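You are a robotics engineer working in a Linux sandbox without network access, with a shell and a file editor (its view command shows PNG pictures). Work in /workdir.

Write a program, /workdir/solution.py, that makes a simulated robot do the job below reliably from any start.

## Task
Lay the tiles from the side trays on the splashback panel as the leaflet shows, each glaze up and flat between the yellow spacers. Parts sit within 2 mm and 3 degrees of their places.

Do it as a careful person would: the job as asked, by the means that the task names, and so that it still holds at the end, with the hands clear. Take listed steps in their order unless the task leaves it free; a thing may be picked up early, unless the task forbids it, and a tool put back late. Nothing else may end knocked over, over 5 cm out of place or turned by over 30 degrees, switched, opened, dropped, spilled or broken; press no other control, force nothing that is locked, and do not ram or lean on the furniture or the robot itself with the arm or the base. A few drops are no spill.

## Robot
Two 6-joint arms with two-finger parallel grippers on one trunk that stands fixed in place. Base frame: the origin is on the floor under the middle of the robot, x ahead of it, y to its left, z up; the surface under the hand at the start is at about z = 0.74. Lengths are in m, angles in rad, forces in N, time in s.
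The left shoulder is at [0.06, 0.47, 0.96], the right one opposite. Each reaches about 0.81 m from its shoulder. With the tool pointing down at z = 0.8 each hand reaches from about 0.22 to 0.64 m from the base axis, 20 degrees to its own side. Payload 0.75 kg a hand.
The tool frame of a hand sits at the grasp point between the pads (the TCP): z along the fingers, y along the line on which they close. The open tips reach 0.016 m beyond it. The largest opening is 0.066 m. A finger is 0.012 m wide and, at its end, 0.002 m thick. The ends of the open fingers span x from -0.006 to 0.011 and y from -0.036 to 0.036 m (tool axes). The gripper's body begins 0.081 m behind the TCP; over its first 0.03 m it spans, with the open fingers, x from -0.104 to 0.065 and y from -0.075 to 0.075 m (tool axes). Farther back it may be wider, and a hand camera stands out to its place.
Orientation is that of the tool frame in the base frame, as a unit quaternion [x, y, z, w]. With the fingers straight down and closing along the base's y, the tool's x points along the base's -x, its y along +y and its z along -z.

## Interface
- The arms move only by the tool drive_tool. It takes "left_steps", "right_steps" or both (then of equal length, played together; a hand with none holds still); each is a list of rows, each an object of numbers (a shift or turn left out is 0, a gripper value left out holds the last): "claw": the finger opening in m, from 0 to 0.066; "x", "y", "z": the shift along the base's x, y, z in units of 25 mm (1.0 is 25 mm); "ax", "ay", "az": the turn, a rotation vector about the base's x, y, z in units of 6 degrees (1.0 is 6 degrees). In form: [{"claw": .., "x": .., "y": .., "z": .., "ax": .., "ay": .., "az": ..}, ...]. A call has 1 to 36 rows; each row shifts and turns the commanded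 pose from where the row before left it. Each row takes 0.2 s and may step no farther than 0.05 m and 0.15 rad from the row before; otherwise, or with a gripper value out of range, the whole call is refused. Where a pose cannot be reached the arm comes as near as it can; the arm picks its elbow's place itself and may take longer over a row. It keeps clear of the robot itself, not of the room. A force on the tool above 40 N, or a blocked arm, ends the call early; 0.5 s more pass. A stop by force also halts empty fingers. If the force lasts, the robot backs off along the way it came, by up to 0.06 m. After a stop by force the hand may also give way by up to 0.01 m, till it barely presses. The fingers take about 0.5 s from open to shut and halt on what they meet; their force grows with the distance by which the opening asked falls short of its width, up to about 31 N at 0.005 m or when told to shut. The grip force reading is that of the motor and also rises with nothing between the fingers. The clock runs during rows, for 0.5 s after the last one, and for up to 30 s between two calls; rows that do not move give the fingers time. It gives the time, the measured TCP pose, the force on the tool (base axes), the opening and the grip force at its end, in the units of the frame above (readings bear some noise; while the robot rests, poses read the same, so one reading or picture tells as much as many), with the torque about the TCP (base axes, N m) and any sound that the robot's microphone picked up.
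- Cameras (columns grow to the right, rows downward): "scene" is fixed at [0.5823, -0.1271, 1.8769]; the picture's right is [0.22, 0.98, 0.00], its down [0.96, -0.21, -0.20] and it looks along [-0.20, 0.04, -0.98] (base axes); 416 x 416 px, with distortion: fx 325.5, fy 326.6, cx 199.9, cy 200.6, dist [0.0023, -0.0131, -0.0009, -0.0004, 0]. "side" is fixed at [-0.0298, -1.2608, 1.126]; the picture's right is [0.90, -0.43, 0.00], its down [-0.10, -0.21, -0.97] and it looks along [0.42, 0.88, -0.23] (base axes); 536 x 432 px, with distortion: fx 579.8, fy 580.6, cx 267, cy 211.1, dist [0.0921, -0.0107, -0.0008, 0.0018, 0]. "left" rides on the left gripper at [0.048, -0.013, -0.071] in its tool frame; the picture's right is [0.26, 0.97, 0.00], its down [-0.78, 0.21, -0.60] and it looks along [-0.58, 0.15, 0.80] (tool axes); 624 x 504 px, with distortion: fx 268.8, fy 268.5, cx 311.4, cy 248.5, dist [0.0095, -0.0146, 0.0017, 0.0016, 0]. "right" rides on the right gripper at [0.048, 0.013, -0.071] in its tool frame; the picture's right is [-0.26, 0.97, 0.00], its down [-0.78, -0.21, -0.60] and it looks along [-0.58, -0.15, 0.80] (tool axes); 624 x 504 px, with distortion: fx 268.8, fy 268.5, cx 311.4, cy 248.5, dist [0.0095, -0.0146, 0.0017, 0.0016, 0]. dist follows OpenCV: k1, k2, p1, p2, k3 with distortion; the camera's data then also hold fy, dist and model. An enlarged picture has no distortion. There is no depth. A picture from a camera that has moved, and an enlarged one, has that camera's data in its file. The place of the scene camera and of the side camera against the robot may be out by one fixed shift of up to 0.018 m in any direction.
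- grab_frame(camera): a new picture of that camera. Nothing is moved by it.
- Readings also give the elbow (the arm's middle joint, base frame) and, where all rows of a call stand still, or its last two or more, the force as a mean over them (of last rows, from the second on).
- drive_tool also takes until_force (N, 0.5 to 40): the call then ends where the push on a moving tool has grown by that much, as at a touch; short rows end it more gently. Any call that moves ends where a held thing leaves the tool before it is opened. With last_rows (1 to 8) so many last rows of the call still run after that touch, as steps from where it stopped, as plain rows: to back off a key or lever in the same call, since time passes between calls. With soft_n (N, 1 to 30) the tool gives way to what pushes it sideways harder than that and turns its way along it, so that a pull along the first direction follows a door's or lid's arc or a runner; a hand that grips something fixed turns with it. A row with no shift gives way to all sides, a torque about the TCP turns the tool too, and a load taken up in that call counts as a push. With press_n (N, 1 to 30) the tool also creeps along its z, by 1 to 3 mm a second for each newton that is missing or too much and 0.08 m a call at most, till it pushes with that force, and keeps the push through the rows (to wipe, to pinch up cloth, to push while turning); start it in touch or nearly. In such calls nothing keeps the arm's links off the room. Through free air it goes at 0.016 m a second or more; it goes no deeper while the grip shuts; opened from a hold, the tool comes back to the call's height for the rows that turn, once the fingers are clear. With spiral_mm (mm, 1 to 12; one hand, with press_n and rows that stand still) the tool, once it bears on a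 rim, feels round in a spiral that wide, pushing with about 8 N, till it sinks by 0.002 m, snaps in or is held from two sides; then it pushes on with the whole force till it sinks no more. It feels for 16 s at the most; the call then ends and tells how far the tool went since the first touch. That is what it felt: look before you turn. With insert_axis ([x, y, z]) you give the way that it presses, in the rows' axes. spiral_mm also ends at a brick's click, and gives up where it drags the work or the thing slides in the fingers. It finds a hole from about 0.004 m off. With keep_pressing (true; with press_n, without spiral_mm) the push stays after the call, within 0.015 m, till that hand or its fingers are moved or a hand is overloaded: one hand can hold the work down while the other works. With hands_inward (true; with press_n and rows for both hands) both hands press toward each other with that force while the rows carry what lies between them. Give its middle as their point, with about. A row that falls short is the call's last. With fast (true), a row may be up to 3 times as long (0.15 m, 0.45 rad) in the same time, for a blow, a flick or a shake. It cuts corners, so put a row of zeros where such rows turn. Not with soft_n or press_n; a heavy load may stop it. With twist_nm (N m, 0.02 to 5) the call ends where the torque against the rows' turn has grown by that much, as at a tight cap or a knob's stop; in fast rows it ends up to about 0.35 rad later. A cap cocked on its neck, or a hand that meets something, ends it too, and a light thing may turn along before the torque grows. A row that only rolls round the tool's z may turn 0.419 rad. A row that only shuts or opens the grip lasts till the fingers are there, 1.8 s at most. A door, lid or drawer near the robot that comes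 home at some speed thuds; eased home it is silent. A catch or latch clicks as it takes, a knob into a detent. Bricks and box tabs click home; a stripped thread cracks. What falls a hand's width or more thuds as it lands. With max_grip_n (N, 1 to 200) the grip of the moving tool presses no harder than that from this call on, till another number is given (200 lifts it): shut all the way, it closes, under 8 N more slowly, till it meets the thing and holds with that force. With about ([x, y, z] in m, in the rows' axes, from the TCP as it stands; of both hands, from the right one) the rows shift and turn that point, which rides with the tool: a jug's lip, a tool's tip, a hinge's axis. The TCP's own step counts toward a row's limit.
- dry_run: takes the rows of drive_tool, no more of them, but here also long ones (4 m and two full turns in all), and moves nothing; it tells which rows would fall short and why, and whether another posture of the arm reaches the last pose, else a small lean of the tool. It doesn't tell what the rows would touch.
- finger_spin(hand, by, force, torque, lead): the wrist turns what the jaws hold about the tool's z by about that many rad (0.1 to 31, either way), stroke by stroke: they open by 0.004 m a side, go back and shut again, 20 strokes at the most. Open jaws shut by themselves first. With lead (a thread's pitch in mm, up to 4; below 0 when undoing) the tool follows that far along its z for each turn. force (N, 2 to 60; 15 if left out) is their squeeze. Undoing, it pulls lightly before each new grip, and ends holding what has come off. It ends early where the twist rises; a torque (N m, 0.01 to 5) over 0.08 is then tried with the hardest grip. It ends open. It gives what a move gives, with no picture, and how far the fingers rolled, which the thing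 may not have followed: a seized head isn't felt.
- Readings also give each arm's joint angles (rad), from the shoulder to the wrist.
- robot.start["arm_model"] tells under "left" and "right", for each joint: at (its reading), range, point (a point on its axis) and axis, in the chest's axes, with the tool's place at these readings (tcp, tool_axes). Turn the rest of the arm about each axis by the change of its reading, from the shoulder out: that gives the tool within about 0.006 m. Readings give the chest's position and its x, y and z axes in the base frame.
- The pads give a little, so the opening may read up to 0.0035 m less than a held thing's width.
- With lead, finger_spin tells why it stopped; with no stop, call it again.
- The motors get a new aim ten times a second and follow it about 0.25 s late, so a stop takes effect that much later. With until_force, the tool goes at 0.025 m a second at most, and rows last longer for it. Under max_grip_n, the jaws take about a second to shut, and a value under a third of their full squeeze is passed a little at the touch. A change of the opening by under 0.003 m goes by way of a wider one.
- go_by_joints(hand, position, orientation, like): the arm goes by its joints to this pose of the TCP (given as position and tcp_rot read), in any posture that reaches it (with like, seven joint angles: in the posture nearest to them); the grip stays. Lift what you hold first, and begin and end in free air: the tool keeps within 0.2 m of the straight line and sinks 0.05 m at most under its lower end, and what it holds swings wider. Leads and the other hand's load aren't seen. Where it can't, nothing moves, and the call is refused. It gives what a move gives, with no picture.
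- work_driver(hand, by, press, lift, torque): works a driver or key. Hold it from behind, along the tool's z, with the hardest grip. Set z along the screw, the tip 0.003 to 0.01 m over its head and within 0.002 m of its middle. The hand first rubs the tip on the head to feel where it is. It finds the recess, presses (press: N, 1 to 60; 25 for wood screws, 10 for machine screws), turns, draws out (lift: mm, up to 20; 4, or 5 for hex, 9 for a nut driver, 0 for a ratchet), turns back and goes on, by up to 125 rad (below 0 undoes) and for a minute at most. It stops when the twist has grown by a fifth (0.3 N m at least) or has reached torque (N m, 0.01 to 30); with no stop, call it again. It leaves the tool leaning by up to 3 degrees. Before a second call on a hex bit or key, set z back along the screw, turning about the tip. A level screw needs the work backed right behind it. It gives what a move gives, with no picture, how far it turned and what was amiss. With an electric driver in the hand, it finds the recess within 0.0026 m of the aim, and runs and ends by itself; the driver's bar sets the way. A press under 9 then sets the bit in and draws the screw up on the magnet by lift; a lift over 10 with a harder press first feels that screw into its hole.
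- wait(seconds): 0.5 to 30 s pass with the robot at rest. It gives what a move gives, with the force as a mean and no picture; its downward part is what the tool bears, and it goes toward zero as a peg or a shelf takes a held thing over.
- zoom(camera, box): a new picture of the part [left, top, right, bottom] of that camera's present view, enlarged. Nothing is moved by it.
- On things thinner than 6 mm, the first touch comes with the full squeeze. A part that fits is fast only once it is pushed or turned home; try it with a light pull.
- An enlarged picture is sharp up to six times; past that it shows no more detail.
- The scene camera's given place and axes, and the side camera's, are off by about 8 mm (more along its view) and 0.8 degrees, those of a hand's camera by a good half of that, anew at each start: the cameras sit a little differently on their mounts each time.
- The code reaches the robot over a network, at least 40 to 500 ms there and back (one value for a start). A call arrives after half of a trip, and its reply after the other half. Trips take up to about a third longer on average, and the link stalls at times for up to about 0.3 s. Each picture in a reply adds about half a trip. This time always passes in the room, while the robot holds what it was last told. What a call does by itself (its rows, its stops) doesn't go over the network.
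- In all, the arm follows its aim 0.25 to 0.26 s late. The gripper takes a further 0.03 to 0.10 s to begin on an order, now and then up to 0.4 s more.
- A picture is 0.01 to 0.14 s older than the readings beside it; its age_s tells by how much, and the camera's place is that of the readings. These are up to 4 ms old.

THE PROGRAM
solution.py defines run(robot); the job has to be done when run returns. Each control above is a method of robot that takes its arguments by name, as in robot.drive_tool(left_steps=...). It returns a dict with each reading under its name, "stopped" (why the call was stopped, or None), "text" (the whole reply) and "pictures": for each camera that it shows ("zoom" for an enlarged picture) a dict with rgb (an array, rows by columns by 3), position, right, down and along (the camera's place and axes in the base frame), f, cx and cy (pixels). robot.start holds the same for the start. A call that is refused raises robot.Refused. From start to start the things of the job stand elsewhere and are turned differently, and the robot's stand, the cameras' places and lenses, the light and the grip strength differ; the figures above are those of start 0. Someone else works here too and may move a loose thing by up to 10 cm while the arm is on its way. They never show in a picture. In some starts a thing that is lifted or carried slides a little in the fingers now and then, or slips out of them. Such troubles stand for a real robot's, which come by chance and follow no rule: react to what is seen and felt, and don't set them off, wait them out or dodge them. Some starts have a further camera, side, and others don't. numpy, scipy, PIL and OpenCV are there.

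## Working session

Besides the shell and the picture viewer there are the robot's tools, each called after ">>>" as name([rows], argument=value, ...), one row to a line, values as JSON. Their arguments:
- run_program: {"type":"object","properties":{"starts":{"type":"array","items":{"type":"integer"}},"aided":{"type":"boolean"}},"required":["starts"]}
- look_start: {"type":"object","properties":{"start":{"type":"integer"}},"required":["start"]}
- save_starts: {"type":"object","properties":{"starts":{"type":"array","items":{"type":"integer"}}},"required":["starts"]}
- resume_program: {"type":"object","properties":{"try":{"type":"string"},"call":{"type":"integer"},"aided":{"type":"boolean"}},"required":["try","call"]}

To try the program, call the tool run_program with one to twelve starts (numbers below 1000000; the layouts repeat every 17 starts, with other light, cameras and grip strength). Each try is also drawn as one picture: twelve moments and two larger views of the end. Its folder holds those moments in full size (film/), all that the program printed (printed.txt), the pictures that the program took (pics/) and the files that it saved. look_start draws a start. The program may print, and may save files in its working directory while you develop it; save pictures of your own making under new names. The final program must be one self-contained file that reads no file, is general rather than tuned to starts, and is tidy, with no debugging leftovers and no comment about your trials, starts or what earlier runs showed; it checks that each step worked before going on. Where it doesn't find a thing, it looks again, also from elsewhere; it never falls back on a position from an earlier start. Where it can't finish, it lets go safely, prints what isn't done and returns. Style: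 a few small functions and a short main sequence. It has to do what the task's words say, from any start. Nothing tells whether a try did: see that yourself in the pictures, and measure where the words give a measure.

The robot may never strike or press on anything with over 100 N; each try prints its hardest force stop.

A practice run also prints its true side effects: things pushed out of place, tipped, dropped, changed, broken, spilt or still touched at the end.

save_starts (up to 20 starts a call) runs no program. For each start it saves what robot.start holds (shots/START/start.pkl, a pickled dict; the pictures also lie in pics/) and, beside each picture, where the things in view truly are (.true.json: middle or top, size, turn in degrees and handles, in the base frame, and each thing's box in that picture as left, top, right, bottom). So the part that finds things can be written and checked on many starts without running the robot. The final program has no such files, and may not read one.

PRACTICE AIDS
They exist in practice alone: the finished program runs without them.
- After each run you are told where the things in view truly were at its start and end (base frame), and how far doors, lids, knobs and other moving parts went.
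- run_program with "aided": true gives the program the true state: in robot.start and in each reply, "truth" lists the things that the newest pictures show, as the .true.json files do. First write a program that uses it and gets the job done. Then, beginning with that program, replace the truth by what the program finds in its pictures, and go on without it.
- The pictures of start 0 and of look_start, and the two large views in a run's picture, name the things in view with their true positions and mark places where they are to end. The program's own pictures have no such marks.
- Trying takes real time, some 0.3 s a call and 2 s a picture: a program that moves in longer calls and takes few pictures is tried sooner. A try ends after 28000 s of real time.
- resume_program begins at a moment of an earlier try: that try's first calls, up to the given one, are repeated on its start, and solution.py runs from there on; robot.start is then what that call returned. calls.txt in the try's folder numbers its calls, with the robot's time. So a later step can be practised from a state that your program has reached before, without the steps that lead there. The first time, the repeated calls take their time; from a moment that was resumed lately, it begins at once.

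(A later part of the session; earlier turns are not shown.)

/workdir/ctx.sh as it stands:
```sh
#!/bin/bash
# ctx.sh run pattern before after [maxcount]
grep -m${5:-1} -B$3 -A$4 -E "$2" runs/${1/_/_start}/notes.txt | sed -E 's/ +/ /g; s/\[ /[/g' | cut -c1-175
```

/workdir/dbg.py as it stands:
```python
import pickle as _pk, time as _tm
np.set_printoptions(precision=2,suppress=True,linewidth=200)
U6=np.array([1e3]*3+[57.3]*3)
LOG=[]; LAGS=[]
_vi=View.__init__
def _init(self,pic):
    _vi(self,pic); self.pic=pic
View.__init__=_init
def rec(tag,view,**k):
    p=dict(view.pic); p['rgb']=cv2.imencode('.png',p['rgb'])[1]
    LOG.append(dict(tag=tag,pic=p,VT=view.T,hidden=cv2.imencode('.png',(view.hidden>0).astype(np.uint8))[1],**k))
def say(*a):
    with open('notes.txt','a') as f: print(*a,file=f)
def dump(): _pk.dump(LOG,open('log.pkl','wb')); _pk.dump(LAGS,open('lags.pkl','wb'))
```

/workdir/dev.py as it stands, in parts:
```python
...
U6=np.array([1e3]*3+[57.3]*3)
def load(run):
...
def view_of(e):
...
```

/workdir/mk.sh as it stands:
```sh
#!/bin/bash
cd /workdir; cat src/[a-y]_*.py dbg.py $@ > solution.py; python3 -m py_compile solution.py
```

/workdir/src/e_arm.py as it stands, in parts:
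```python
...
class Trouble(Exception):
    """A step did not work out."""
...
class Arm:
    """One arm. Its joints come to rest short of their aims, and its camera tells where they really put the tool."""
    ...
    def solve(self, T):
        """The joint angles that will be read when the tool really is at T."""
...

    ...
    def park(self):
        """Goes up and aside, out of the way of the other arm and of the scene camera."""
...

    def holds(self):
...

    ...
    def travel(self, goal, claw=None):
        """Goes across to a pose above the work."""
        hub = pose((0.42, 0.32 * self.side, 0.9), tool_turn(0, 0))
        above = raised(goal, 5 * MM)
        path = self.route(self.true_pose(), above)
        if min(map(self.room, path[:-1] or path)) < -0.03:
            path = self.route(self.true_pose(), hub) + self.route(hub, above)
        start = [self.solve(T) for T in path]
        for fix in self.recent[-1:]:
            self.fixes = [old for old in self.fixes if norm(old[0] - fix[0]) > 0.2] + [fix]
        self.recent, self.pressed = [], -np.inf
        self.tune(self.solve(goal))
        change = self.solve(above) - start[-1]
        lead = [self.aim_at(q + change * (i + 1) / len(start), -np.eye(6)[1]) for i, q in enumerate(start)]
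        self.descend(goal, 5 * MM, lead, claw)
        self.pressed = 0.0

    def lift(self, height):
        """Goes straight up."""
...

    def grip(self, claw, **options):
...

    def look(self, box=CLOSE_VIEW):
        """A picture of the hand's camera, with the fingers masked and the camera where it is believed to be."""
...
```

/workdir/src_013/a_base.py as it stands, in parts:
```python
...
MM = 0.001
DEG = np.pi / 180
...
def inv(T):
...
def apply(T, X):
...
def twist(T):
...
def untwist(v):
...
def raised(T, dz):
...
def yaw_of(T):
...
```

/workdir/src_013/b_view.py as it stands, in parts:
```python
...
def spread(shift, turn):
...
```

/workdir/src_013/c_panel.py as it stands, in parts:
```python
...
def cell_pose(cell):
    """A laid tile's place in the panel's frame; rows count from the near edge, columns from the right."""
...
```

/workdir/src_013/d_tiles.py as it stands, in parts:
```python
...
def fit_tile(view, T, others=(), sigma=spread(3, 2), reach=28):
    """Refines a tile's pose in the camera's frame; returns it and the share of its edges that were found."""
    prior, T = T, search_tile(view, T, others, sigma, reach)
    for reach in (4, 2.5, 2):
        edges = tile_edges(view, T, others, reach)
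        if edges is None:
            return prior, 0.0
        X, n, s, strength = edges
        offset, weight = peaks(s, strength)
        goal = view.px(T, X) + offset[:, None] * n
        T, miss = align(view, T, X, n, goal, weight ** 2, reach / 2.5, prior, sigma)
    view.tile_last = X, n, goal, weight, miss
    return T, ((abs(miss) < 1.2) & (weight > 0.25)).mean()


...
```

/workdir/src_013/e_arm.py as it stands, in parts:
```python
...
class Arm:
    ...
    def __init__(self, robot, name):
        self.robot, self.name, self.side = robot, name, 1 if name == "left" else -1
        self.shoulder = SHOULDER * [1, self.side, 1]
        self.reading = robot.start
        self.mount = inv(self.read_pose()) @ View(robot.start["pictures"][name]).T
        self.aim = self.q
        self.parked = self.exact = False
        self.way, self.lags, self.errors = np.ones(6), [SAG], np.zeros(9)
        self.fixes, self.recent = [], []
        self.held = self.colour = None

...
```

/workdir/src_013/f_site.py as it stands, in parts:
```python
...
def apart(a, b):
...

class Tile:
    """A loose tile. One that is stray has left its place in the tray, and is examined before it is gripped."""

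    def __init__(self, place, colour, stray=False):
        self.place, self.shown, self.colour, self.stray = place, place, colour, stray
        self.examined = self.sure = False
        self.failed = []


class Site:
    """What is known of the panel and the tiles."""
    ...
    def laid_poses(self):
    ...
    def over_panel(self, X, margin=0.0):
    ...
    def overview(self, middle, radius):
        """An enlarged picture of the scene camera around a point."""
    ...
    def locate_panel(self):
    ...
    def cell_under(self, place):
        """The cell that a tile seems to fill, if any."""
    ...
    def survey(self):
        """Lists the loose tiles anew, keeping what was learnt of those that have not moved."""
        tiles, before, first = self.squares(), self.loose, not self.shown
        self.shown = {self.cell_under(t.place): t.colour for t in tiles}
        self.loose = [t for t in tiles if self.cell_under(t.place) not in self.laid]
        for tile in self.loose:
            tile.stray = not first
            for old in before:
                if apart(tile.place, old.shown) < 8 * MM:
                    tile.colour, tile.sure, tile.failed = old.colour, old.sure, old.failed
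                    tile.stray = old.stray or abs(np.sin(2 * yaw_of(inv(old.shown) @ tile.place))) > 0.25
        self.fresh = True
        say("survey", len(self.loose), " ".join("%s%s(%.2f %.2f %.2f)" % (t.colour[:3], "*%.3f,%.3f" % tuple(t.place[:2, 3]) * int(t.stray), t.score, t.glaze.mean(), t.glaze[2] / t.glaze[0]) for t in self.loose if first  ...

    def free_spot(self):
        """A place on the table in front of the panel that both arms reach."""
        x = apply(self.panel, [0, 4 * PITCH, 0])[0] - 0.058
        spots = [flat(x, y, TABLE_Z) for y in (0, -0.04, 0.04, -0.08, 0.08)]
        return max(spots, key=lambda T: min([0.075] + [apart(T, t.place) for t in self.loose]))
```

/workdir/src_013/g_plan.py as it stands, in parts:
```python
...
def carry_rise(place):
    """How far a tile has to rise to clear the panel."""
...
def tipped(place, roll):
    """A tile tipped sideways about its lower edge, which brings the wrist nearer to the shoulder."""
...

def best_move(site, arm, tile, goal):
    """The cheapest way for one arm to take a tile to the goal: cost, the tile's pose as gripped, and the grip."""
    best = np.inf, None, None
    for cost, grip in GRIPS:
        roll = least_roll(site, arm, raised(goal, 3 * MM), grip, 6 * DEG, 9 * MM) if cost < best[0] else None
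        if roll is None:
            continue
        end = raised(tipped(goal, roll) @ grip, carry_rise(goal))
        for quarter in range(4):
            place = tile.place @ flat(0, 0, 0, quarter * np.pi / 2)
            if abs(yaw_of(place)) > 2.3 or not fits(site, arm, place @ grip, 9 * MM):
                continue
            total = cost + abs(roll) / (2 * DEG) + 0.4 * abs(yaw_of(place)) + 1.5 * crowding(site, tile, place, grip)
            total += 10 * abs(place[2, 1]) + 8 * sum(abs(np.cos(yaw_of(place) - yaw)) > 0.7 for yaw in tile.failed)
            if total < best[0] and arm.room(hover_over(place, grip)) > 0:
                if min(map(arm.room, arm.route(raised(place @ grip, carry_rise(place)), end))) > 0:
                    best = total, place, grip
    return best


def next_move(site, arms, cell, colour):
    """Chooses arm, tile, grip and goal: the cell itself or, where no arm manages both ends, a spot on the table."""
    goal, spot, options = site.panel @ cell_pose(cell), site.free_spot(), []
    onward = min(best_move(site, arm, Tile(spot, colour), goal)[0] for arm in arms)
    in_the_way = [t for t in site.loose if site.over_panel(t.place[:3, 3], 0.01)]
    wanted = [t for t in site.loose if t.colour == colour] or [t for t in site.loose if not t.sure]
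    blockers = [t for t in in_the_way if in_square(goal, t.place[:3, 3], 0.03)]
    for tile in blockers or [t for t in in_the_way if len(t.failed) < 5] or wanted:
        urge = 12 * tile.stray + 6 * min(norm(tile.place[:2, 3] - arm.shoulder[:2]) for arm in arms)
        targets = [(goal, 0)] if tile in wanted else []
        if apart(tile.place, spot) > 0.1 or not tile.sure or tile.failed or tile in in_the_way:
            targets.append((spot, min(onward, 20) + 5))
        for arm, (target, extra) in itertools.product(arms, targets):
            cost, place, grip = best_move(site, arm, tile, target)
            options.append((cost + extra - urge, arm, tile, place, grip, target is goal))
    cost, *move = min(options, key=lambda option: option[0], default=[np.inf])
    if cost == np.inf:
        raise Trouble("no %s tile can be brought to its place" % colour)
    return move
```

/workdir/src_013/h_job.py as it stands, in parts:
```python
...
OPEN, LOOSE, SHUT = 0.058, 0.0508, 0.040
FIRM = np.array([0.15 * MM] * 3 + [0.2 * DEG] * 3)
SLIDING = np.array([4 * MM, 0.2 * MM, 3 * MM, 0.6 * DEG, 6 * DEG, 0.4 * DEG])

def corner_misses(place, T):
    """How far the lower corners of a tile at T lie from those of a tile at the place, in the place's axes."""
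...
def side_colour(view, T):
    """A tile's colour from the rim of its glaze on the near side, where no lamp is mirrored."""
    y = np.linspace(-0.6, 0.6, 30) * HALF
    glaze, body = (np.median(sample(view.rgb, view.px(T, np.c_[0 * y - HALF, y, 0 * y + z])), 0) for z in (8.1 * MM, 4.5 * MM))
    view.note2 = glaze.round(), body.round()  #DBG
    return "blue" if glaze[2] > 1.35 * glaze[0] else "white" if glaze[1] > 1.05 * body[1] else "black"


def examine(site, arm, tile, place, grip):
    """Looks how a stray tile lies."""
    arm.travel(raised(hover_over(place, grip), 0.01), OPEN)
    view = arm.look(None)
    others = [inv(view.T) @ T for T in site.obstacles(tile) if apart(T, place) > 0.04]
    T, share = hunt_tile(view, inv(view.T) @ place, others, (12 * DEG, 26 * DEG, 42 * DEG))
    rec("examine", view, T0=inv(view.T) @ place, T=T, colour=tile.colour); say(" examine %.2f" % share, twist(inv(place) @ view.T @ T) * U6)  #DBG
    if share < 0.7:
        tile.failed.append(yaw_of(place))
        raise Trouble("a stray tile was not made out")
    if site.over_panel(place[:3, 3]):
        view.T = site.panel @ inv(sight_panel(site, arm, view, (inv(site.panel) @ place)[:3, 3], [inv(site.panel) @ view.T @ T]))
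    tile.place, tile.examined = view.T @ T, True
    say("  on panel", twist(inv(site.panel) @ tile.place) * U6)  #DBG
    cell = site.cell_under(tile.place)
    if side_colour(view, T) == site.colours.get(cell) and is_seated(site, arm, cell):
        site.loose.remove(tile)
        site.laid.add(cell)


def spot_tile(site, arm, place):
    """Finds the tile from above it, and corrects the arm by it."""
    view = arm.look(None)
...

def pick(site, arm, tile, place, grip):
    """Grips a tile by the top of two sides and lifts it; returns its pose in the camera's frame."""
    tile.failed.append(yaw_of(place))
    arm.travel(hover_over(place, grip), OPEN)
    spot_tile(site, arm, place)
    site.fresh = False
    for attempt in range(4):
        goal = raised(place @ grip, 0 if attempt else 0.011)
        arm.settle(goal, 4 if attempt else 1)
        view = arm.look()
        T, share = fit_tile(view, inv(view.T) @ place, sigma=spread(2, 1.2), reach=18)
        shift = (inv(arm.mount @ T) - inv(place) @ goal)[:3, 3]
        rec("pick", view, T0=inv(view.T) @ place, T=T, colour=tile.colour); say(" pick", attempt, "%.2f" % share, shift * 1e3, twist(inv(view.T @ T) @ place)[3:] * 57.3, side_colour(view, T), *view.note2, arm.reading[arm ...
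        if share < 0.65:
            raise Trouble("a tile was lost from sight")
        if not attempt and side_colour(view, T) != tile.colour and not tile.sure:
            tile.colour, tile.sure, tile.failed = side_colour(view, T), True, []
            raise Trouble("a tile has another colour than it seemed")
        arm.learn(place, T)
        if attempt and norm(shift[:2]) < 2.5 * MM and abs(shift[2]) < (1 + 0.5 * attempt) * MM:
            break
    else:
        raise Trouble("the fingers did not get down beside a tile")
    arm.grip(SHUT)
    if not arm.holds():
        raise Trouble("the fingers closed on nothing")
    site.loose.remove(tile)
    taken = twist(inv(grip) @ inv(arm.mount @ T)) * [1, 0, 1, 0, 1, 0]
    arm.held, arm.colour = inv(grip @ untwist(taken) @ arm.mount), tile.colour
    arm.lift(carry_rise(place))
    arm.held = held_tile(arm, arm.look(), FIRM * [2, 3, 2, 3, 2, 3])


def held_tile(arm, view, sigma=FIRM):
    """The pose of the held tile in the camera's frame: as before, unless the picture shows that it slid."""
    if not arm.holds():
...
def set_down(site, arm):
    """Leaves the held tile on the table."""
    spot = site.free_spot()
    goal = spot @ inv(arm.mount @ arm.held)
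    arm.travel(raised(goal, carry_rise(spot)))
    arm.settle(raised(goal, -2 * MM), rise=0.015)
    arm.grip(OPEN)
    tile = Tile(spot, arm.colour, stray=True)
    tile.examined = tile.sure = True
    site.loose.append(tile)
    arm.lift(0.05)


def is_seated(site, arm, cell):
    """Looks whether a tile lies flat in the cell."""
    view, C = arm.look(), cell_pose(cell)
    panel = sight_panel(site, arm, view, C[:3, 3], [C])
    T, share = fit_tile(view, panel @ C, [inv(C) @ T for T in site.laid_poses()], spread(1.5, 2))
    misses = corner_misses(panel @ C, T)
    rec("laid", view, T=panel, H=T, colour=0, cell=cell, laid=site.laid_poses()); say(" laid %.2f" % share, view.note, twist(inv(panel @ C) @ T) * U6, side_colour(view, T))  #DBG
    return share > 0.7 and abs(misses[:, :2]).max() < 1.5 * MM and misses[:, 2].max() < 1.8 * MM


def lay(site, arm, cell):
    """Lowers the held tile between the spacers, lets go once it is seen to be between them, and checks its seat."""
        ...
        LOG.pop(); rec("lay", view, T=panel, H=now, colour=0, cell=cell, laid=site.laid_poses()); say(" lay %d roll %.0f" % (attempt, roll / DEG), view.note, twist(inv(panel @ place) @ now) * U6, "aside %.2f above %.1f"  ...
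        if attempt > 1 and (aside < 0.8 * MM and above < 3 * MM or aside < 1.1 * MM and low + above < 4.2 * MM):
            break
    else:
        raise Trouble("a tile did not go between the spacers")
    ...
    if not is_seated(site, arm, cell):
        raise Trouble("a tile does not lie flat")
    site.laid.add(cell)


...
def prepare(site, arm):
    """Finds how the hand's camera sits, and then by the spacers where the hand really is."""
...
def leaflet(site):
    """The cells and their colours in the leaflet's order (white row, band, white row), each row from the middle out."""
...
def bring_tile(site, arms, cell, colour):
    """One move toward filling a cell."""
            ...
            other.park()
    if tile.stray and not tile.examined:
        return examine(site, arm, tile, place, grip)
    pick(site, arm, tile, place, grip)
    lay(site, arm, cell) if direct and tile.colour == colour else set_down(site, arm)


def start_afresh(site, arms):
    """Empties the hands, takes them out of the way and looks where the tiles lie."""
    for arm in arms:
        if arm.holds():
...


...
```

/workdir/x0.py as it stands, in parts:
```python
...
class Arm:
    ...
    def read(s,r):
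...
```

```bash
cd /workdir && python3 - <<'EOF'
def sub(path, old, new, count=1):
    s=open(path).read()
    assert old in s, (path, old)
    open(path,'w').write(s.replace(old,new,count))
E='src/e_arm.py'
sub(E,"        self.recent, self.pressed = [], -np.inf\n","        self.recent = []\n")
sub('src/d_tiles.py',"    view.tile_last = X, n, goal, weight, miss\n","")

F='src/f_site.py'
sub(F,'''class Tile:
    """A loose tile. One that is stray has left its place in the tray, and is examined before it is gripped."""

    def __init__(self, place, colour, stray=False):
        self.place, self.shown, self.colour, self.stray = place, place, colour, stray
        self.examined = self.sure = False
        self.failed = []
''','''FROM_AFAR, FROM_NEAR, IN_HAND = range(3)


class Tile:
    """A tile not yet laid. One that is stray has left its place in the tray, and is examined before it is gripped."""

    def __init__(self, place, colour):
        self.place, self.shown, self.colour, self.known = place, place, colour, FROM_AFAR
        self.stray = self.examined = False
        self.failed = []
''')
sub(F,'''        for tile in self.loose:
            tile.stray = not first
            for old in before:
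                if apart(tile.place, old.shown) < 8 * MM:
                    tile.colour, tile.sure, tile.failed = old.colour, old.sure, old.failed
                    tile.stray = old.stray or abs(np.sin(2 * yaw_of(inv(old.shown) @ tile.place))) > 0.25
        self.fresh = True
''','''        moved = []
        for tile in [] if first else self.loose:
            old = next((old for old in before if apart(tile.place, old.shown) < 8 * MM), None)
            tile.stray = old is None or old.stray or abs(np.sin(2 * yaw_of(inv(old.shown) @ tile.place))) > 0.25
            if old is None:
                moved.append(tile)
            else:
                tile.colour, tile.known, tile.failed = old.colour, old.known, old.failed
                before.remove(old)
        if len(moved) == len(before) == 1:
            moved[0].colour, moved[0].known = before[0].colour, min(before[0].known, FROM_NEAR)
        self.fresh = True
''')
sub(F,'''    def free_spot(self):
''','''    def open_cells(self):
        return [cell for cell in self.colours if cell not in self.laid]

    def tiles_for(self, colour):
        """The loose tiles of a colour or, failing those, the ones whose colour may have been mistaken."""
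        needed, found = [self.colours[cell] for cell in self.open_cells()], [t.colour for t in self.loose]
        doubtful = [t for t in self.loose if t.known < IN_HAND and found.count(t.colour) > needed.count(t.colour)]
        return [t for t in self.loose if t.colour == colour] or [t for t in doubtful if t.known == FROM_AFAR] or doubtful

    def free_spot(self, but=None):
''')
sub(F,"[apart(T, t.place) for t in self.loose]))","[apart(T, t.place) for t in self.loose if t is not but]))")

G='src/g_plan.py'
sub(G,'''def best_move(site''','''def strain(arm, T):
    """What a pose costs for a nearly straight elbow, which makes the arm inexact and its force reading high."""
    return 12 * max(0.7 - arm.solve(T)[2], 0)


def best_move(site''')
sub(G,'''        end = raised(tipped(goal, roll) @ grip, carry_rise(goal))
        for quarter''','''        end = raised(tipped(goal, roll) @ grip, carry_rise(goal))
        cost += abs(roll) / (2 * DEG) + strain(arm, tipped(goal, roll) @ grip)
        for quarter''')
sub(G,'''            total = cost + abs(roll) / (2 * DEG) + 0.4''','''            total = cost + strain(arm, place @ grip) + 0.4''')
sub(G,'''    wanted = [t for t in site.loose if t.colour == colour] or [t for t in site.loose if not t.sure]
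''','''    wanted = site.tiles_for(colour)
''')
sub(G,"> 0.1 or not tile.sure or tile.failed","> 0.1 or tile.known < IN_HAND or tile.failed")

H='src/h_job.py'
sub(H,'''    view.note2 = glaze.round(), body.round()  #DBG
    return "blue" if glaze[2] > 1.35 * glaze[0] else "white" if glaze[1] > 1.05 * body[1] else "black"
''','''    view.note2 = glaze.round(), body.round()  #DBG
    return "blue" if glaze[2] > 1.3 * glaze[0] else "white" if glaze[1] > 1.1 * body[1] else "black"
''')
sub(H,'''    cell = site.cell_under(tile.place)
    if side_colour(view, T) == site.colours.get(cell) and is_seated(site, arm, cell):
''','''    cell = site.cell_under(tile.place)
    if cell in site.open_cells() and tile.colour == site.colours[cell] and is_seated(site, arm, cell):
''')
sub(H,'''        if not attempt and side_colour(view, T) != tile.colour and not tile.sure:
            tile.colour, tile.sure, tile.failed = side_colour(view, T), True, []
            raise Trouble("a tile has another colour than it seemed")
''','''        if tile.known == FROM_AFAR:
            tile.colour, tile.known = side_colour(view, T), FROM_NEAR
            if tile.colour != colour and not site.over_panel(place[:3, 3], 0.01):
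                tile.failed = []
                return False
''')
sub(H,'''def pick(site, arm, tile, place, grip):
    """Grips a tile by the top of two sides and lifts it; returns its pose in the camera's frame."""''','''def pick(site, arm, tile, place, grip, colour):
    """Grips a tile by the top of two sides and lifts it, unless it turns out to be of another colour than wanted."""''')
sub(H,'''    site.loose.remove(tile)
    taken = twist(inv(grip) @ inv(arm.mount @ T)) * [1, 0, 1, 0, 1, 0]
    arm.held, arm.colour = inv(grip @ untwist(taken) @ arm.mount), tile.colour
    arm.lift(carry_rise(place))
    arm.held = held_tile(arm, arm.look(), FIRM * [2, 3, 2, 3, 2, 3])
''','''    taken = twist(inv(grip) @ inv(arm.mount @ T)) * [1, 0, 1, 0, 1, 0]
    arm.tile, arm.held = tile, inv(grip @ untwist(taken) @ arm.mount)
    arm.lift(carry_rise(place))
    view = arm.look()
    arm.held = held_tile(arm, view, FIRM * [2, 3, 2, 3, 2, 3])
    tile.colour, tile.known, tile.failed = side_colour(view, arm.held), IN_HAND, []
    return True
''')
sub(H,'''    spot = site.free_spot()
    goal''','''    tile, spot = arm.tile, site.free_spot(arm.tile)
    goal''')
sub(H,'''    tile = Tile(spot, arm.colour, stray=True)
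    tile.examined = tile.sure = True
    site.loose.append(tile)
''','''    tile.place = tile.shown = spot
    tile.stray = tile.examined = True
''')
sub(H,'''    T, share = fit_tile(view, panel @ C, [inv(C) @ T for T in site.laid_poses()], spread(1.5, 2))
    misses = corner_misses(panel @ C, T)
''','''    neighbours = [inv(C) @ T for T in site.laid_poses()]
    T, share = fit_tile(view, panel @ C, neighbours, spread(1.5, 2))
    level, level_share = fit_tile(view, panel @ C, neighbours, SEATED, 8)
    say("  level %.2f" % level_share, twist(inv(panel @ C) @ level) * U6)  #DBG
    if level_share > share - 0.04:
        T, share = level, level_share
    misses = corner_misses(panel @ C, T)
''')
sub(H,'''    return share > 0.7 and abs(misses[:, :2]).max() < 1.5 * MM and misses[:, 2].max() < 1.8 * MM
''','''    return share > 0.55 and abs(misses[:, :2]).max() < 1.7 * MM and max(misses[:, 2].max(), np.ptp(misses[:, 2])) < 2 * MM
''')
sub(H,'''SLIDING = ''','''SEATED = np.array([0.4 * MM, 0.4 * MM, 0.15 * MM, 0.1 * DEG, 0.1 * DEG, 0.4 * DEG])
SLIDING = ''')
sub(H,'''        raise Trouble("a tile does not lie flat")
    site.laid.add(cell)
''','''        raise Trouble("a tile does not lie flat")
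    site.enter(arm.tile, cell)
''')
sub(H,'''        site.loose.remove(tile)
        site.laid.add(cell)
''','''        site.enter(tile, cell)
''')
sub(F,'''    def tiles_for(self''','''    def enter(self, tile, cell):
        self.loose.remove(tile)
        self.laid.add(cell)

    def tiles_for(self''')
sub(H,'''    if tile.stray and not tile.examined:
        return examine(site, arm, tile, place, grip)
    pick(site, arm, tile, place, grip)
    lay(site, arm, cell) if direct and tile.colour == colour else set_down(site, arm)
''','''    if tile.stray and not tile.examined:
        examine(site, arm, tile, place, grip)
    elif not pick(site, arm, tile, place, grip, colour):
        arm.lift(0.03)
    elif direct and tile.colour == colour:
        lay(site, arm, cell)
    else:
        set_down(site, arm)
''')
s=open(H).read()
s=s[:s.index("def start_afresh")]+'''def clear_hands(site, arms):
    """Empties the hands and takes them out of the way."""
    for arm in arms:
        for _ in range(3):
            try:
                if arm.holds():
                    arm.lift(0.025)
                    set_down(site, arm)
                arm.park()
            except Trouble as trouble:
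                say("TROUBLE in clear_hands", trouble)  #DBG
                continue


def fill(site, arms, cell):
    """Brings a tile into the cell, and looks anew where the tiles lie whenever a step fails."""
    for _ in range(12):
        if cell in site.laid:
            return
        try:
            bring_tile(site, arms, cell, site.colours[cell])
        except Trouble as trouble:
            say("TROUBLE", trouble, max(a.reading["clock"] for a in arms)); print(cell, str(trouble)[:70]); dump()  #DBG
            clear_hands(site, arms)
            site.survey()


def lay_all(site, arms):
    """Fills the cells in their order, and goes over them again while the scene camera shows an open one."""
    for _ in range(3):
        for cell in site.open_cells():
            fill(site, arms, cell)
        clear_hands(site, arms)
        site.survey()
        if site.loose:
            site.laid -= set(site.colours) - set(site.shown)
        if not site.open_cells():
            return


def run(robot):
    site, arms = Site(robot), [Arm(robot, "right"), Arm(robot, "left")]
    try:
        clear_hands(site, arms)
        site.locate_panel()
        say("panel", twist(site.panel) * U6)  #DBG
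        for arm in arms:
            prepare(site, arm)
            arm.park()
        site.survey()
        site.colours = leaflet(site)
        lay_all(site, arms)
        for cell in site.open_cells():
            print("Not done: the %s tile of row %d, column %d." % (site.colours[cell], *cell))
    except (Trouble, robot.Refused) as trouble:
        clear_hands(site, arms)
        print("Not done: %d tiles are not laid, as %s." % (40 - len(site.laid), trouble))
    finally: print("laid", len(site.laid) - 22); rec("end", site.overview(apply(site.panel, [.08, .16, 0]), .2)); dump()  #DBG
'''
open(H,'w').write(s)
EOF
./mk.sh; cat > t12.py <<'EOF'
from dev import *
for run in sorted(glob.glob('runs/013_*')):
    L=load(run); col=None; rows=[]
    for i,e in enumerate(L):
        if e['tag'] in('pick','examine'): col=e['colour']
        if e['tag']!='laid': continue
        v=view_of(e); C=cell_pose(e['cell']); P=e['T']; nb=[inv(C)@X for X in e['laid']]
        T,share=fit_tile(v,P@C,nb,spread(1.5,2))
        T2,s2=fit_tile(v,P@C,nb,SEATED,8)
        rows.append('%s%.2f/%.2f'%(col[:3],share,s2))
    print(run[5:],*rows)
EOF
python3 t12.py
```

```text
013_start0 whi1.00/1.00 whi1.00/1.00 whi1.00/1.00 whi0.95/0.94 whi0.93/0.94 whi0.93/0.93 bla0.87/0.87 blu1.00/1.00 blu0.85/0.85
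013_start1 whi1.00/1.00 whi1.00/1.00 whi1.00/1.00 whi0.98/0.99 whi0.98/0.98 whi0.99/0.99 bla0.98/0.97 blu0.86/0.85 blu0.90/0.90 bla0.87/0.80 blu0.89/0.90 bla0.87/0.86 whi0.96/0.96 whi0.94/0.95 whi0.97/0.97 whi1.00/1.00 whi0.93/0.93 whi0.97/0.97
013_start13 whi0.94/0.94 whi0.97/0.82 whi0.99/0.99 whi0.94/0.94 whi0.91/0.92 whi0.93/0.94 blu0.92/0.92 bla0.85/0.80 bla0.86/0.81 bla0.71/0.85 bla0.88/0.88 blu0.79/0.88 blu0.77/0.88 bla0.88/0.82 whi0.92/0.95 whi0.95/0.96 whi0.93/0.93 whi0.99/0.99 whi0.92/0.94 whi0.95/0.96
013_start2 whi1.00/1.00 whi1.00/1.00 whi0.95/0.96 whi0.93/0.93 whi0.91/0.91 whi0.93/0.93 blu0.88/0.88 bla0.88/0.87 bla0.85/0.75 blu0.91/0.92 blu0.83/0.85 bla0.98/0.97 whi1.00/1.00 whi0.94/0.94 whi0.97/0.97 whi1.00/1.00 whi0.96/0.96
013_start3 whi1.00/1.00 whi1.00/1.00 whi1.00/1.00 whi0.95/0.95 whi0.94/0.94 whi0.95/0.95 bla0.92/0.91 blu0.90/0.91 blu1.00/1.00 bla0.94/0.82 whi0.89/0.89 blu0.89/0.89 bla0.89/0.86 whi0.98/0.97 whi1.00/0.97 whi0.96/0.96 whi0.99/0.98 whi0.95/0.95 whi0.95/0.94
013_start5 whi1.00/0.98 whi1.00/1.00 whi0.99/0.99 whi0.96/0.96 whi0.97/0.95 whi0.96/0.96 bla0.96/0.92 blu0.89/0.90 blu1.00/1.00 bla0.90/0.84 blu0.89/0.89 bla0.96/0.96 whi1.00/1.00 whi1.00/1.00 whi0.96/0.96 whi0.98/0.99 whi0.95/0.95
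```

```bash
cd /workdir && python3 - <<'EOF'
def sub(path, old, new, count=1):
    s=open(path).read()
    assert old in s, (path, old)
    open(path,'w').write(s.replace(old,new,count))
H='src/h_job.py'
sub(H,'''    if not arm.holds():
        raise Trouble("the fingers closed on nothing")
''','''    if not arm.holds():
        arm.grip(OPEN)
        raise Trouble("the fingers did not close on a tile")
''')
EOF
./mk.sh
```

```text
(no output)
```

>>> run_program(starts=[0,2,5,6,7,10])

```text
start 0: the program ran to its end; ended at 935 s after 519 calls; force stops 0; side effects: none; picture: runs/014_start0/film.png
truly, at the start (base frame, m): small black tile middle [0.517, 0.326, 0.749], turned -76.0 degrees; small black tile middle [0.446, 0.31, 0.749], turned -77.0 degrees; small black tile middle [0.376, 0.293, 0.749], turned -77.0 degrees; small blue tile middle [0.5, 0.395, 0.749], turned -80.0 degrees; small blue tile middle [0.43, 0.379, 0.749], turned -78.0 degrees; small blue tile middle [0.361, 0.363, 0.749], turned -76.0 degrees; small white tile middle [0.621, -0.478, 0.749], turned -77.0 degrees; small white tile middle [0.55, -0.495, 0.749], turned -77.0 degrees; small white tile middle [0.482, -0.512, 0.749], turned -79.0 degrees; small white tile middle [0.411, -0.528, 0.749], turned -79.0 degrees; small white tile middle [0.603, -0.408, 0.749], turned -74.0 degrees; small white tile middle [0.532, -0.425, 0.749], turned -77.0 degrees; small white tile middle [0.465, -0.442, 0.749], turned -75.0 degrees; small white tile middle [0.395, -0.459, 0.749], turned -78.0 degrees; small white tile middle [0.586, -0.34, 0.749], turned -76.0 degrees; small white tile middle [0.517, -0.357, 0.749], turned -75.0 degrees
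truly, at the end (base frame, m): small black tile middle [0.495, 0.015, 0.766], turned -90.0 degrees; small black tile middle [0.496, -0.088, 0.766], turned -180.0 degrees; small black tile middle [0.495, -0.191, 0.766], turned -90.0 degrees; small blue tile middle [0.496, -0.035, 0.766], turned -90.0 degrees; small blue tile middle [0.495, 0.068, 0.766], turned -90.0 degrees; small blue tile middle [0.496, -0.138, 0.766], turned -90.0 degrees; small white tile middle [0.547, 0.015, 0.766], turned 0.0 degrees; small white tile middle [0.547, -0.087, 0.766], turned -90.0 degrees; small white tile middle [0.445, 0.015, 0.766], turned 0.0 degrees; small white tile middle [0.444, -0.087, 0.766], turned -180.0 degrees; small white tile middle [0.547, -0.035, 0.766], turned 0.0 degrees; small white tile middle [0.547, -0.138, 0.766], turned -90.0 degrees; small white tile middle [0.444, -0.036, 0.766], turned -90.0 degrees; small white tile middle [0.444, -0.138, 0.766], turned 0.0 degrees; small white tile middle [0.547, 0.067, 0.766], turned -90.0 degrees; small white tile middle [0.547, -0.191, 0.766], turned -90.0 degrees
(1, 2) a tile slipped out of the fingers
(0, 2) stopped in row 11 (right hand): the held thing left the tool; the comm
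laid 18

start 2: the program ran to its end; ended at 1355 s after 675 calls; force stops 0; side effects: none; picture: runs/014_start2/film.png
truly, at the start (base frame, m): small black tile middle [0.54, 0.361, 0.749], turned -103.0 degrees; small black tile middle [0.469, 0.379, 0.749], turned -104.0 degrees; small black tile middle [0.399, 0.397, 0.749], turned -105.0 degrees; small blue tile middle [0.556, 0.43, 0.749], turned -107.0 degrees; small blue tile middle [0.487, 0.448, 0.749], turned -105.0 degrees; small blue tile middle [0.418, 0.465, 0.749], turned -103.0 degrees; small white tile middle [0.675, -0.423, 0.749], turned -74.0 degrees; small white tile middle [0.605, -0.444, 0.749], turned -74.0 degrees; small white tile middle [0.538, -0.465, 0.749], turned -76.0 degrees; small white tile middle [0.468, -0.485, 0.749], turned -76.0 degrees; small white tile middle [0.653, -0.355, 0.749], turned -71.0 degrees; small white tile middle [0.584, -0.376, 0.749], turned -74.0 degrees; small white tile middle [0.517, -0.396, 0.749], turned -72.0 degrees; small white tile middle [0.448, -0.416, 0.749], turned -75.0 degrees; small white tile middle [0.633, -0.288, 0.749], turned -73.0 degrees; small white tile middle [0.568, -0.294, 0.749], turned 25.0 degrees
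truly, at the end (base frame, m): small black tile middle [0.495, -0.037, 0.766], turned -90.0 degrees; small black tile middle [0.495, 0.065, 0.766], turned -90.0 degrees; small black tile middle [0.495, -0.141, 0.766], turned 180.0 degrees; small blue tile middle [0.496, 0.015, 0.766], turned -90.0 degrees; small blue tile middle [0.496, -0.088, 0.766], turned -90.0 degrees; small blue tile middle [0.496, 0.117, 0.766], turned -90.0 degrees; small white tile middle [0.548, 0.014, 0.766], turned -90.0 degrees; small white tile middle [0.547, -0.088, 0.766], turned -90.0 degrees; small white tile middle [0.444, 0.015, 0.766], turned -90.0 degrees; small white tile middle [0.444, -0.088, 0.766], turned 0.0 degrees; small white tile middle [0.547, -0.037, 0.766], turned -90.0 degrees; small white tile middle [0.548, 0.117, 0.766], turned -90.0 degrees; small white tile middle [0.445, -0.037, 0.766], turned -90.0 degrees; small white tile middle [0.444, 0.117, 0.766], turned 0.0 degrees; small white tile middle [0.547, 0.065, 0.766], turned -90.0 degrees; small white tile middle [0.547, -0.141, 0.766], turned 0.0 degrees
(2, 4) stopped in row 4 (right hand): the held thing left the tool; the comma
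(2, 1) a tile was lost from sight
(0, 3) stopped in row 8 (right hand): the held thing left the tool; the comma
(0, 4) stopped in row 12 (right hand): the held thing left the tool; the comm
(0, 4) a tile slipped out of the fingers
(0, 4) a tile was lost from sight
(0, 1) the fingers did not get down beside a tile
(0, 5) stopped in row 7 (right hand): the held thing left the tool; the comma
(0, 0) stopped in row 10 (right hand): the held thing left the tool; the comm
laid 18

start 5: the program ran to its end; ended at 11589 s after 3822 calls; force stops 0; side effects: none; picture: runs/014_start5/film.png
truly, at the start (base frame, m): small black tile middle [0.613, 0.326, 0.749], turned -75.0 degrees; small black tile middle [0.541, 0.295, 0.749], turned 89.0 degrees; small black tile middle [0.472, 0.292, 0.749], turned -77.0 degrees; small blue tile middle [0.596, 0.395, 0.749], turned -79.0 degrees; small blue tile middle [0.526, 0.379, 0.749], turned -77.0 degrees; small blue tile middle [0.441, 0.365, 0.749], turned -100.0 degrees; small white tile middle [0.713, -0.47, 0.749], turned -83.0 degrees; small white tile middle [0.641, -0.48, 0.749], turned -83.0 degrees; small white tile middle [0.571, -0.491, 0.749], turned -84.0 degrees; small white tile middle [0.499, -0.5, 0.749], turned -85.0 degrees; small white tile middle [0.702, -0.399, 0.749], turned -79.0 degrees; small white tile middle [0.63, -0.41, 0.749], turned -83.0 degrees; small white tile middle [0.561, -0.419, 0.749], turned -80.0 degrees; small white tile middle [0.49, -0.429, 0.749], turned -84.0 degrees; small white tile middle [0.692, -0.33, 0.749], turned -81.0 degrees; small white tile middle [0.621, -0.34, 0.749], turned -81.0 degrees
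truly, at the end (base frame, m): small black tile middle [0.496, 0.015, 0.766], turned -90.0 degrees; small black tile middle [0.541, 0.295, 0.749], turned 89.0 degrees; small black tile middle [0.472, 0.292, 0.749], turned -77.0 degrees; small blue tile middle [0.495, 0.068, 0.766], turned -90.0 degrees; small blue tile middle [0.363, 0.069, 0.745], turned -89.0 degrees; small blue tile middle [0.441, 0.365, 0.749], turned -100.0 degrees; small white tile middle [0.713, -0.47, 0.749], turned -83.0 degrees; small white tile middle [0.444, 0.067, 0.766], turned -90.0 degrees; small white tile middle [0.444, -0.036, 0.766], turned -90.0 degrees; small white tile middle [0.547, 0.068, 0.766], turned -90.0 degrees; small white tile middle [0.547, -0.036, 0.766], turned -90.0 degrees; small white tile middle [0.547, -0.19, 0.766], turned -91.0 degrees; small white tile middle [0.591, -0.425, 0.749], turned -77.0 degrees; small white tile middle [0.444, -0.19, 0.766], turned -90.0 degrees; small white tile middle [0.692, -0.33, 0.749], turned -81.0 degrees; small white tile middle [0.621, -0.34, 0.749], turned -81.0 degrees
s not made out
(0, 4) a stray tile was not made out
(0, 4) a stray tile was not made out
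(0, 3) a stray tile was not made out
(0, 3) a stray tile was not made out
(0, 3) a stray tile was not made out
(0, 3) a stray tile was not made out
(0, 3) a stray tile was not made out
(0, 3) a stray tile was not made out
(0, 3) a stray tile was not made out
(0, 3) a stray tile was not made out
(0, 3) a stray tile was not made out
(0, 3) a stray tile was not made out
(0, 3) a stray tile was not made out
(0, 3) a stray tile was not made out
(0, 2) a stray tile was not made out
(0, 2) a stray tile was not made out
(0, 2) a stray tile was not made out
(0, 2) a stray tile was not made out
(0, 2) a stray tile was not made out
(0, 2) a stray tile was not made out
(0, 2) a stray tile was not made out
(0, 2) a stray tile was not made out
(0, 2) a stray tile was not made out
(0, 2) a stray tile was not made out
(0, 2) a stray tile was not made out
(0, 2) a stray tile was not made out
(0, 1) a stray tile was not made out
(0, 1) a stray tile was not made out
(0, 1) a stray tile was not made out
(0, 1) a stray tile was not made out
(0, 1) a stray tile was not made out
(0, 1) a stray tile was not made out
(0, 1) a stray tile was not made out
(0, 1) a stray tile was not made out
(0, 1) a stray tile was not made out
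(0, 1) a stray tile was not made out
(0, 1) a stray tile was not made out
(0, 1) a stray tile was not made out
(0, 0) a stray tile was not made out
(0, 0) a stray tile was not made out
(0, 0) a stray tile was not made out
(0, 0) a stray tile was not made out
(0, 0) a stray tile was not made out
(0, 0) a stray tile was not made out
(0, 0) a stray tile was not made out
(0, 0) a stray tile was not made out
(0, 0) a stray tile was not made out
(0, 0) a stray tile was not made out
(0, 0) a stray tile was not made out
(0, 0) a stray tile was not made out
Not done: the white tile of row 2, column 4.
Not done: the white tile of row 2, column 3.
Not done: the white tile of row 2, column 2.
Not done: the white tile of row 2, column 1.
Not done: the white tile of row 2, column 0.
Not done: the blue tile of row 1, column 3.
Not done: the black tile of row 1, column 2.
Not done: the blue tile of row 1, column 1.
Not done: the black tile of row 1, column 0.
Not done: the white tile of row 0, column 4.
Not done: the white tile of row 0, column 3.
Not done: the white tile of row 0, column 2.
Not done: the white tile of row 0, column 1.
Not done: the white tile of row 0, column 0.
laid 4

start 6: the program ran to its end; ended at 904 s after 525 calls; force stops 0; side effects: none; picture: runs/014_start6/film.png
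truly, at the start (base frame, m): small black tile middle [0.536, 0.349, 0.749], turned -103.0 degrees; small black tile middle [0.467, 0.352, 0.749], turned -19.0 degrees; small black tile middle [0.395, 0.384, 0.749], turned -104.0 degrees; small blue tile middle [0.552, 0.418, 0.749], turned -107.0 degrees; small blue tile middle [0.483, 0.436, 0.749], turned -105.0 degrees; small blue tile middle [0.414, 0.453, 0.749], turned -103.0 degrees; small white tile middle [0.668, -0.404, 0.749], turned -76.0 degrees; small white tile middle [0.598, -0.422, 0.749], turned -77.0 degrees; small white tile middle [0.53, -0.439, 0.749], turned -78.0 degrees; small white tile middle [0.459, -0.456, 0.749], turned -79.0 degrees; small white tile middle [0.65, -0.335, 0.749], turned -73.0 degrees; small white tile middle [0.58, -0.352, 0.749], turned -77.0 degrees; small white tile middle [0.512, -0.369, 0.749], turned -74.0 degrees; small white tile middle [0.442, -0.387, 0.749], turned -78.0 degrees; small white tile middle [0.633, -0.267, 0.749], turned -75.0 degrees; small white tile middle [0.563, -0.284, 0.749], turned -75.0 degrees
truly, at the end (base frame, m): small black tile middle [0.496, -0.037, 0.766], turned -90.0 degrees; small black tile middle [0.495, 0.065, 0.766], turned -90.0 degrees; small black tile middle [0.496, -0.141, 0.766], turned -180.0 degrees; small blue tile middle [0.496, 0.014, 0.766], turned -180.0 degrees; small blue tile middle [0.496, -0.088, 0.766], turned -90.0 degrees; small blue tile middle [0.495, 0.117, 0.766], turned 180.0 degrees; small white tile middle [0.547, -0.037, 0.766], turned -90.0 degrees; small white tile middle [0.547, 0.117, 0.766], turned -90.0 degrees; small white tile middle [0.444, 0.014, 0.766], turned -90.0 degrees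; small white tile middle [0.444, 0.117, 0.766], turned -90.0 degrees; small white tile middle [0.547, -0.088, 0.766], turned -90.0 degrees; small white tile middle [0.547, -0.141, 0.766], turned -90.0 degrees; small white tile middle [0.444, 0.065, 0.766], turned -90.0 degrees; small white tile middle [0.444, -0.141, 0.766], turned -90.0 degrees; small white tile middle [0.548, 0.065, 0.766], turned -90.0 degrees; small white tile middle [0.548, 0.014, 0.766], turned 0.0 degrees
(2, 5) a tile was lost from sight
(2, 5) the spacers were not seen
laid 18

start 7: the program ran to its end; ended at 1028 s after 529 calls; force stops 0; side effects: none; picture: runs/014_start7/film.png
truly, at the start (base frame, m): small black tile middle [0.526, 0.317, 0.749], turned -60.0 degrees; small black tile middle [0.462, 0.282, 0.749], turned -61.0 degrees; small black tile middle [0.399, 0.248, 0.749], turned -62.0 degrees; small blue tile middle [0.495, 0.396, 0.749], turned -25.0 degrees; small blue tile middle [0.433, 0.355, 0.749], turned -60.0 degrees; small blue tile middle [0.366, 0.311, 0.749], turned -61.0 degrees; small white tile middle [0.69, -0.511, 0.749], turned -70.0 degrees; small white tile middle [0.628, -0.55, 0.749], turned 152.0 degrees; small white tile middle [0.556, -0.56, 0.749], turned -72.0 degrees; small white tile middle [0.487, -0.584, 0.749], turned -73.0 degrees; small white tile middle [0.664, -0.444, 0.749], turned -67.0 degrees; small white tile middle [0.596, -0.469, 0.749], turned -71.0 degrees; small white tile middle [0.531, -0.492, 0.749], turned -68.0 degrees; small white tile middle [0.463, -0.517, 0.749], turned -72.0 degrees; small white tile middle [0.654, -0.362, 0.749], turned -155.0 degrees; small white tile middle [0.573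, -0.402, 0.749], turned -69.0 degrees
truly, at the end (base frame, m): small black tile middle [0.496, -0.137, 0.766], turned -90.0 degrees; small black tile middle [0.496, -0.034, 0.766], turned -90.0 degrees; small black tile middle [0.495, -0.241, 0.766], turned -89.0 degrees; small blue tile middle [0.495, 0.018, 0.766], turned -90.0 degrees; small blue tile middle [0.495, -0.085, 0.766], turned -90.0 degrees; small blue tile middle [0.496, -0.188, 0.766], turned -90.0 degrees; small white tile middle [0.547, -0.034, 0.766], turned -90.0 degrees; small white tile middle [0.547, 0.018, 0.766], turned 180.0 degrees; small white tile middle [0.547, -0.241, 0.766], turned -90.0 degrees; small white tile middle [0.445, -0.085, 0.766], turned -90.0 degrees; small white tile middle [0.547, -0.085, 0.766], turned -90.0 degrees; small white tile middle [0.547, -0.188, 0.766], turned -90.0 degrees; small white tile middle [0.444, -0.034, 0.766], turned -90.0 degrees; small white tile middle [0.444, -0.188, 0.766], turned -90.0 degrees; small white tile middle [0.547, -0.137, 0.766], turned 180.0 degrees; small white tile middle [0.444, 0.018, 0.766], turned 0.0 degrees
(2, 2) a tile is not where it was
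(2, 0) a tile slipped out of the fingers
(1, 0) stopped in row 10 (left hand): the held thing left the tool; the comma
(1, 0) stopped in row 4 (right hand): the held thing left the tool; the comma
laid 18

start 10: the program ran to its end; ended at 1004 s after 531 calls; force stops 0; side effects: none; picture: runs/014_start10/film.png
truly, at the start (base frame, m): small black tile middle [0.565, 0.294, 0.749], turned -34.0 degrees; small black tile middle [0.492, 0.338, 0.749], turned -108.0 degrees; small black tile middle [0.423, 0.36, 0.749], turned -109.0 degrees; small blue tile middle [0.582, 0.383, 0.749], turned -111.0 degrees; small blue tile middle [0.514, 0.405, 0.749], turned -109.0 degrees; small blue tile middle [0.447, 0.427, 0.749], turned -107.0 degrees; small white tile middle [0.582, -0.479, 0.749], turned -87.0 degrees; small white tile middle [0.509, -0.484, 0.749], turned -87.0 degrees; small white tile middle [0.439, -0.489, 0.749], turned -88.0 degrees; small white tile middle [0.366, -0.493, 0.749], turned -89.0 degrees; small white tile middle [0.576, -0.408, 0.749], turned -83.0 degrees; small white tile middle [0.503, -0.413, 0.749], turned -87.0 degrees; small white tile middle [0.434, -0.417, 0.749], turned -84.0 degrees; small white tile middle [0.362, -0.422, 0.749], turned -88.0 degrees; small white tile middle [0.585, -0.328, 0.749], turned 144.0 degrees; small white tile middle [0.5, -0.342, 0.749], turned -85.0 degrees
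truly, at the end (base frame, m): small black tile middle [0.496, 0.015, 0.766], turned 0.0 degrees; small black tile middle [0.496, -0.087, 0.766], turned 180.0 degrees; small black tile middle [0.495, -0.191, 0.766], turned -180.0 degrees; small blue tile middle [0.495, -0.036, 0.766], turned -90.0 degrees; small blue tile middle [0.495, 0.067, 0.766], turned -90.0 degrees; small blue tile middle [0.496, -0.138, 0.766], turned 180.0 degrees; small white tile middle [0.547, 0.067, 0.766], turned -90.0 degrees; small white tile middle [0.547, -0.138, 0.766], turned -90.0 degrees; small white tile middle [0.444, 0.068, 0.766], turned 180.0 degrees; small white tile middle [0.444, -0.138, 0.766], turned 180.0 degrees; small white tile middle [0.547, -0.035, 0.766], turned 0.0 degrees; small white tile middle [0.547, -0.191, 0.766], turned -90.0 degrees; small white tile middle [0.444, -0.035, 0.766], turned 0.0 degrees; small white tile middle [0.444, -0.191, 0.766], turned -180.0 degrees; small white tile middle [0.548, 0.015, 0.766], turned -180.0 degrees; small white tile middle [0.547, -0.087, 0.766], turned -90.0 degrees
(1, 2) stopped in row 9 (left hand): the held thing left the tool; the comman
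(1, 2) a tile slipped out of the fingers
laid 18
```

```bash
cd /workdir; ./ctx.sh 014_5 "TROUBLE" 8 8 3 | head -70
```

```text
panel [438.49 -243.9 761. 0. 0. -0.37]
first fix right panel 0.83 [0.89 0.77 226. ] [14.79 20.08 -25.39 -40.22 3.01 -42.45 15.31 22.04 -0.11]
first fix left panel 0.98 [1. 0.95 209. ] [-8.02 7.34 -2.84 18.4 -25.82 -11.26 16.65 -28.7 0.35]
survey 18 whi(0.71 2.21 1.08) whi(0.70 2.18 1.08) whi(0.70 2.16 1.08) whi(0.70 2.21 1.08) whi(0.69 2.37 1.02) whi(0.69 2.20 1.08) whi(0.69 2.37 1.02) whi(0.69 2.32 1.07) whi(0
MOVE (2, 4) white right direct [730.5 -500.08 6. ] lean 38 back -0 t 41.4
 spot 0.64 [1.19 33.07 9.72 3.89 0.47 3.49] 1.97
TROUBLE a tile is not where it was 79.1
survey 18 unshown []
MOVE (2, 4) white right direct [720. -428.08 9. ] lean 38 back -0 t 87.6
 spot 0.33 [4.62 -0.91 7.11 1.96 -0.92 -1.2 ] 1.79
TROUBLE a tile is not where it was 98.8
survey 18 unshown []
MOVE (2, 4) white right direct [711. -359.08 9. ] lean 38 back -0 t 107.4
 spot 0.99 [4.27 -31.24 5.13 1.46 -1.14 -0.06] 1.38
 pick 0 1.00 [-3.93 -0.82 -3.05] [-0.1 -0.44 -0.1 ] white [57. 60. 56.] [43. 39. 31.] [-15.2, -1.8, 5.0]
 pick 1 1.00 [1.12 0.51 -0.34] [0.15 0.12 0.2 ] white [53. 55. 51.] [36. 33. 26.] [-15.5, 0.0, 6.6]
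 held 1.00 0.00 [-0.12 -0.12 -0.1 -0.11 -0.05 -0.11] depth 5.3 0.0467
 held 0.96 0.00 [-0.04 0.03 -0.08 -0. 0.01 0. ] depth 5.2 0.0467
 lay 0 roll 0 panel 0.90 [1. 0.79 112. ] [9. -0.69 -0.13 -1.11 -0.17 0.1 ] aside 9.04 above 3.9 [3.7, 2.1, 3.5] 1.215
 held 0.96 0.00 [-0.05 0.02 -0.06 -0.03 0.01 0. ] depth 5.2 0.0467
 lay 1 roll 0 panel 0.96 [1. 0.91 173. ] [0.33 -0.76 1.49 -0.07 -0.44 -0.47] aside 0.96 above 5.2 [2.1, 2.1, 3.8] 1.205
 held 0.84 0.89 [-0.03 -0.01 -0.01 -0. 0.01 -0.01] depth 5.3 0.0467
 lay 2 roll 0 panel 0.98 [1. 0.97 127. ] [-0.25 -0.92 -0.86 0.05 0.31 -0.08] aside 0.96 above 2.8 [-12.2, -14.6, 5.4] 1.221
 level 0.99 [-0.11 -0.24 -0.01 -0.01 0.03 -0.04]
 laid 0.99 panel 0.91 [1. 0.82 146. ] [-0.11 -0.24 -0.01 -0.01 0.03 -0.04] white
MOVE (2, 5) white right stage [658.5 -509.08 6. ] lean 18 back 1 t 156.1
 spot 0.19 [-0.01 8.94 1.11 -0.51 0.02 -0.18] 0.57
TROUBLE a tile is not where it was 163.7
survey 18 whi*0.569,-0.065(0.72 2.00 1.08) whi*0.711,-0.359(0.70 2.17 1.08) unshown [(2, 4)]
MOVE (2, 5) white right stage [568.56 -65.35 0. ] lean 26 back -0 t 171.8
 examine 0.57 [31.18 2.08 16.82 6.96 0.77 -0.49]
TROUBLE a stray tile was not made out 183.1
survey 18 whi*0.569,-0.065(0.73 1.99 1.08) whi*0.711,-0.359(0.70 2.17 1.08) unshown [(2, 4)]
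MOVE (2, 5) white right stage [568.56 -65.35 90.01] lean 34 back -0 t 193.4
 examine 0.84 [-1.66 -32.62 8.11 0.75 -0.04 -1.14]
 on panel [178.86 175.5 6.26 -0.64 -0.04 89.66]
```

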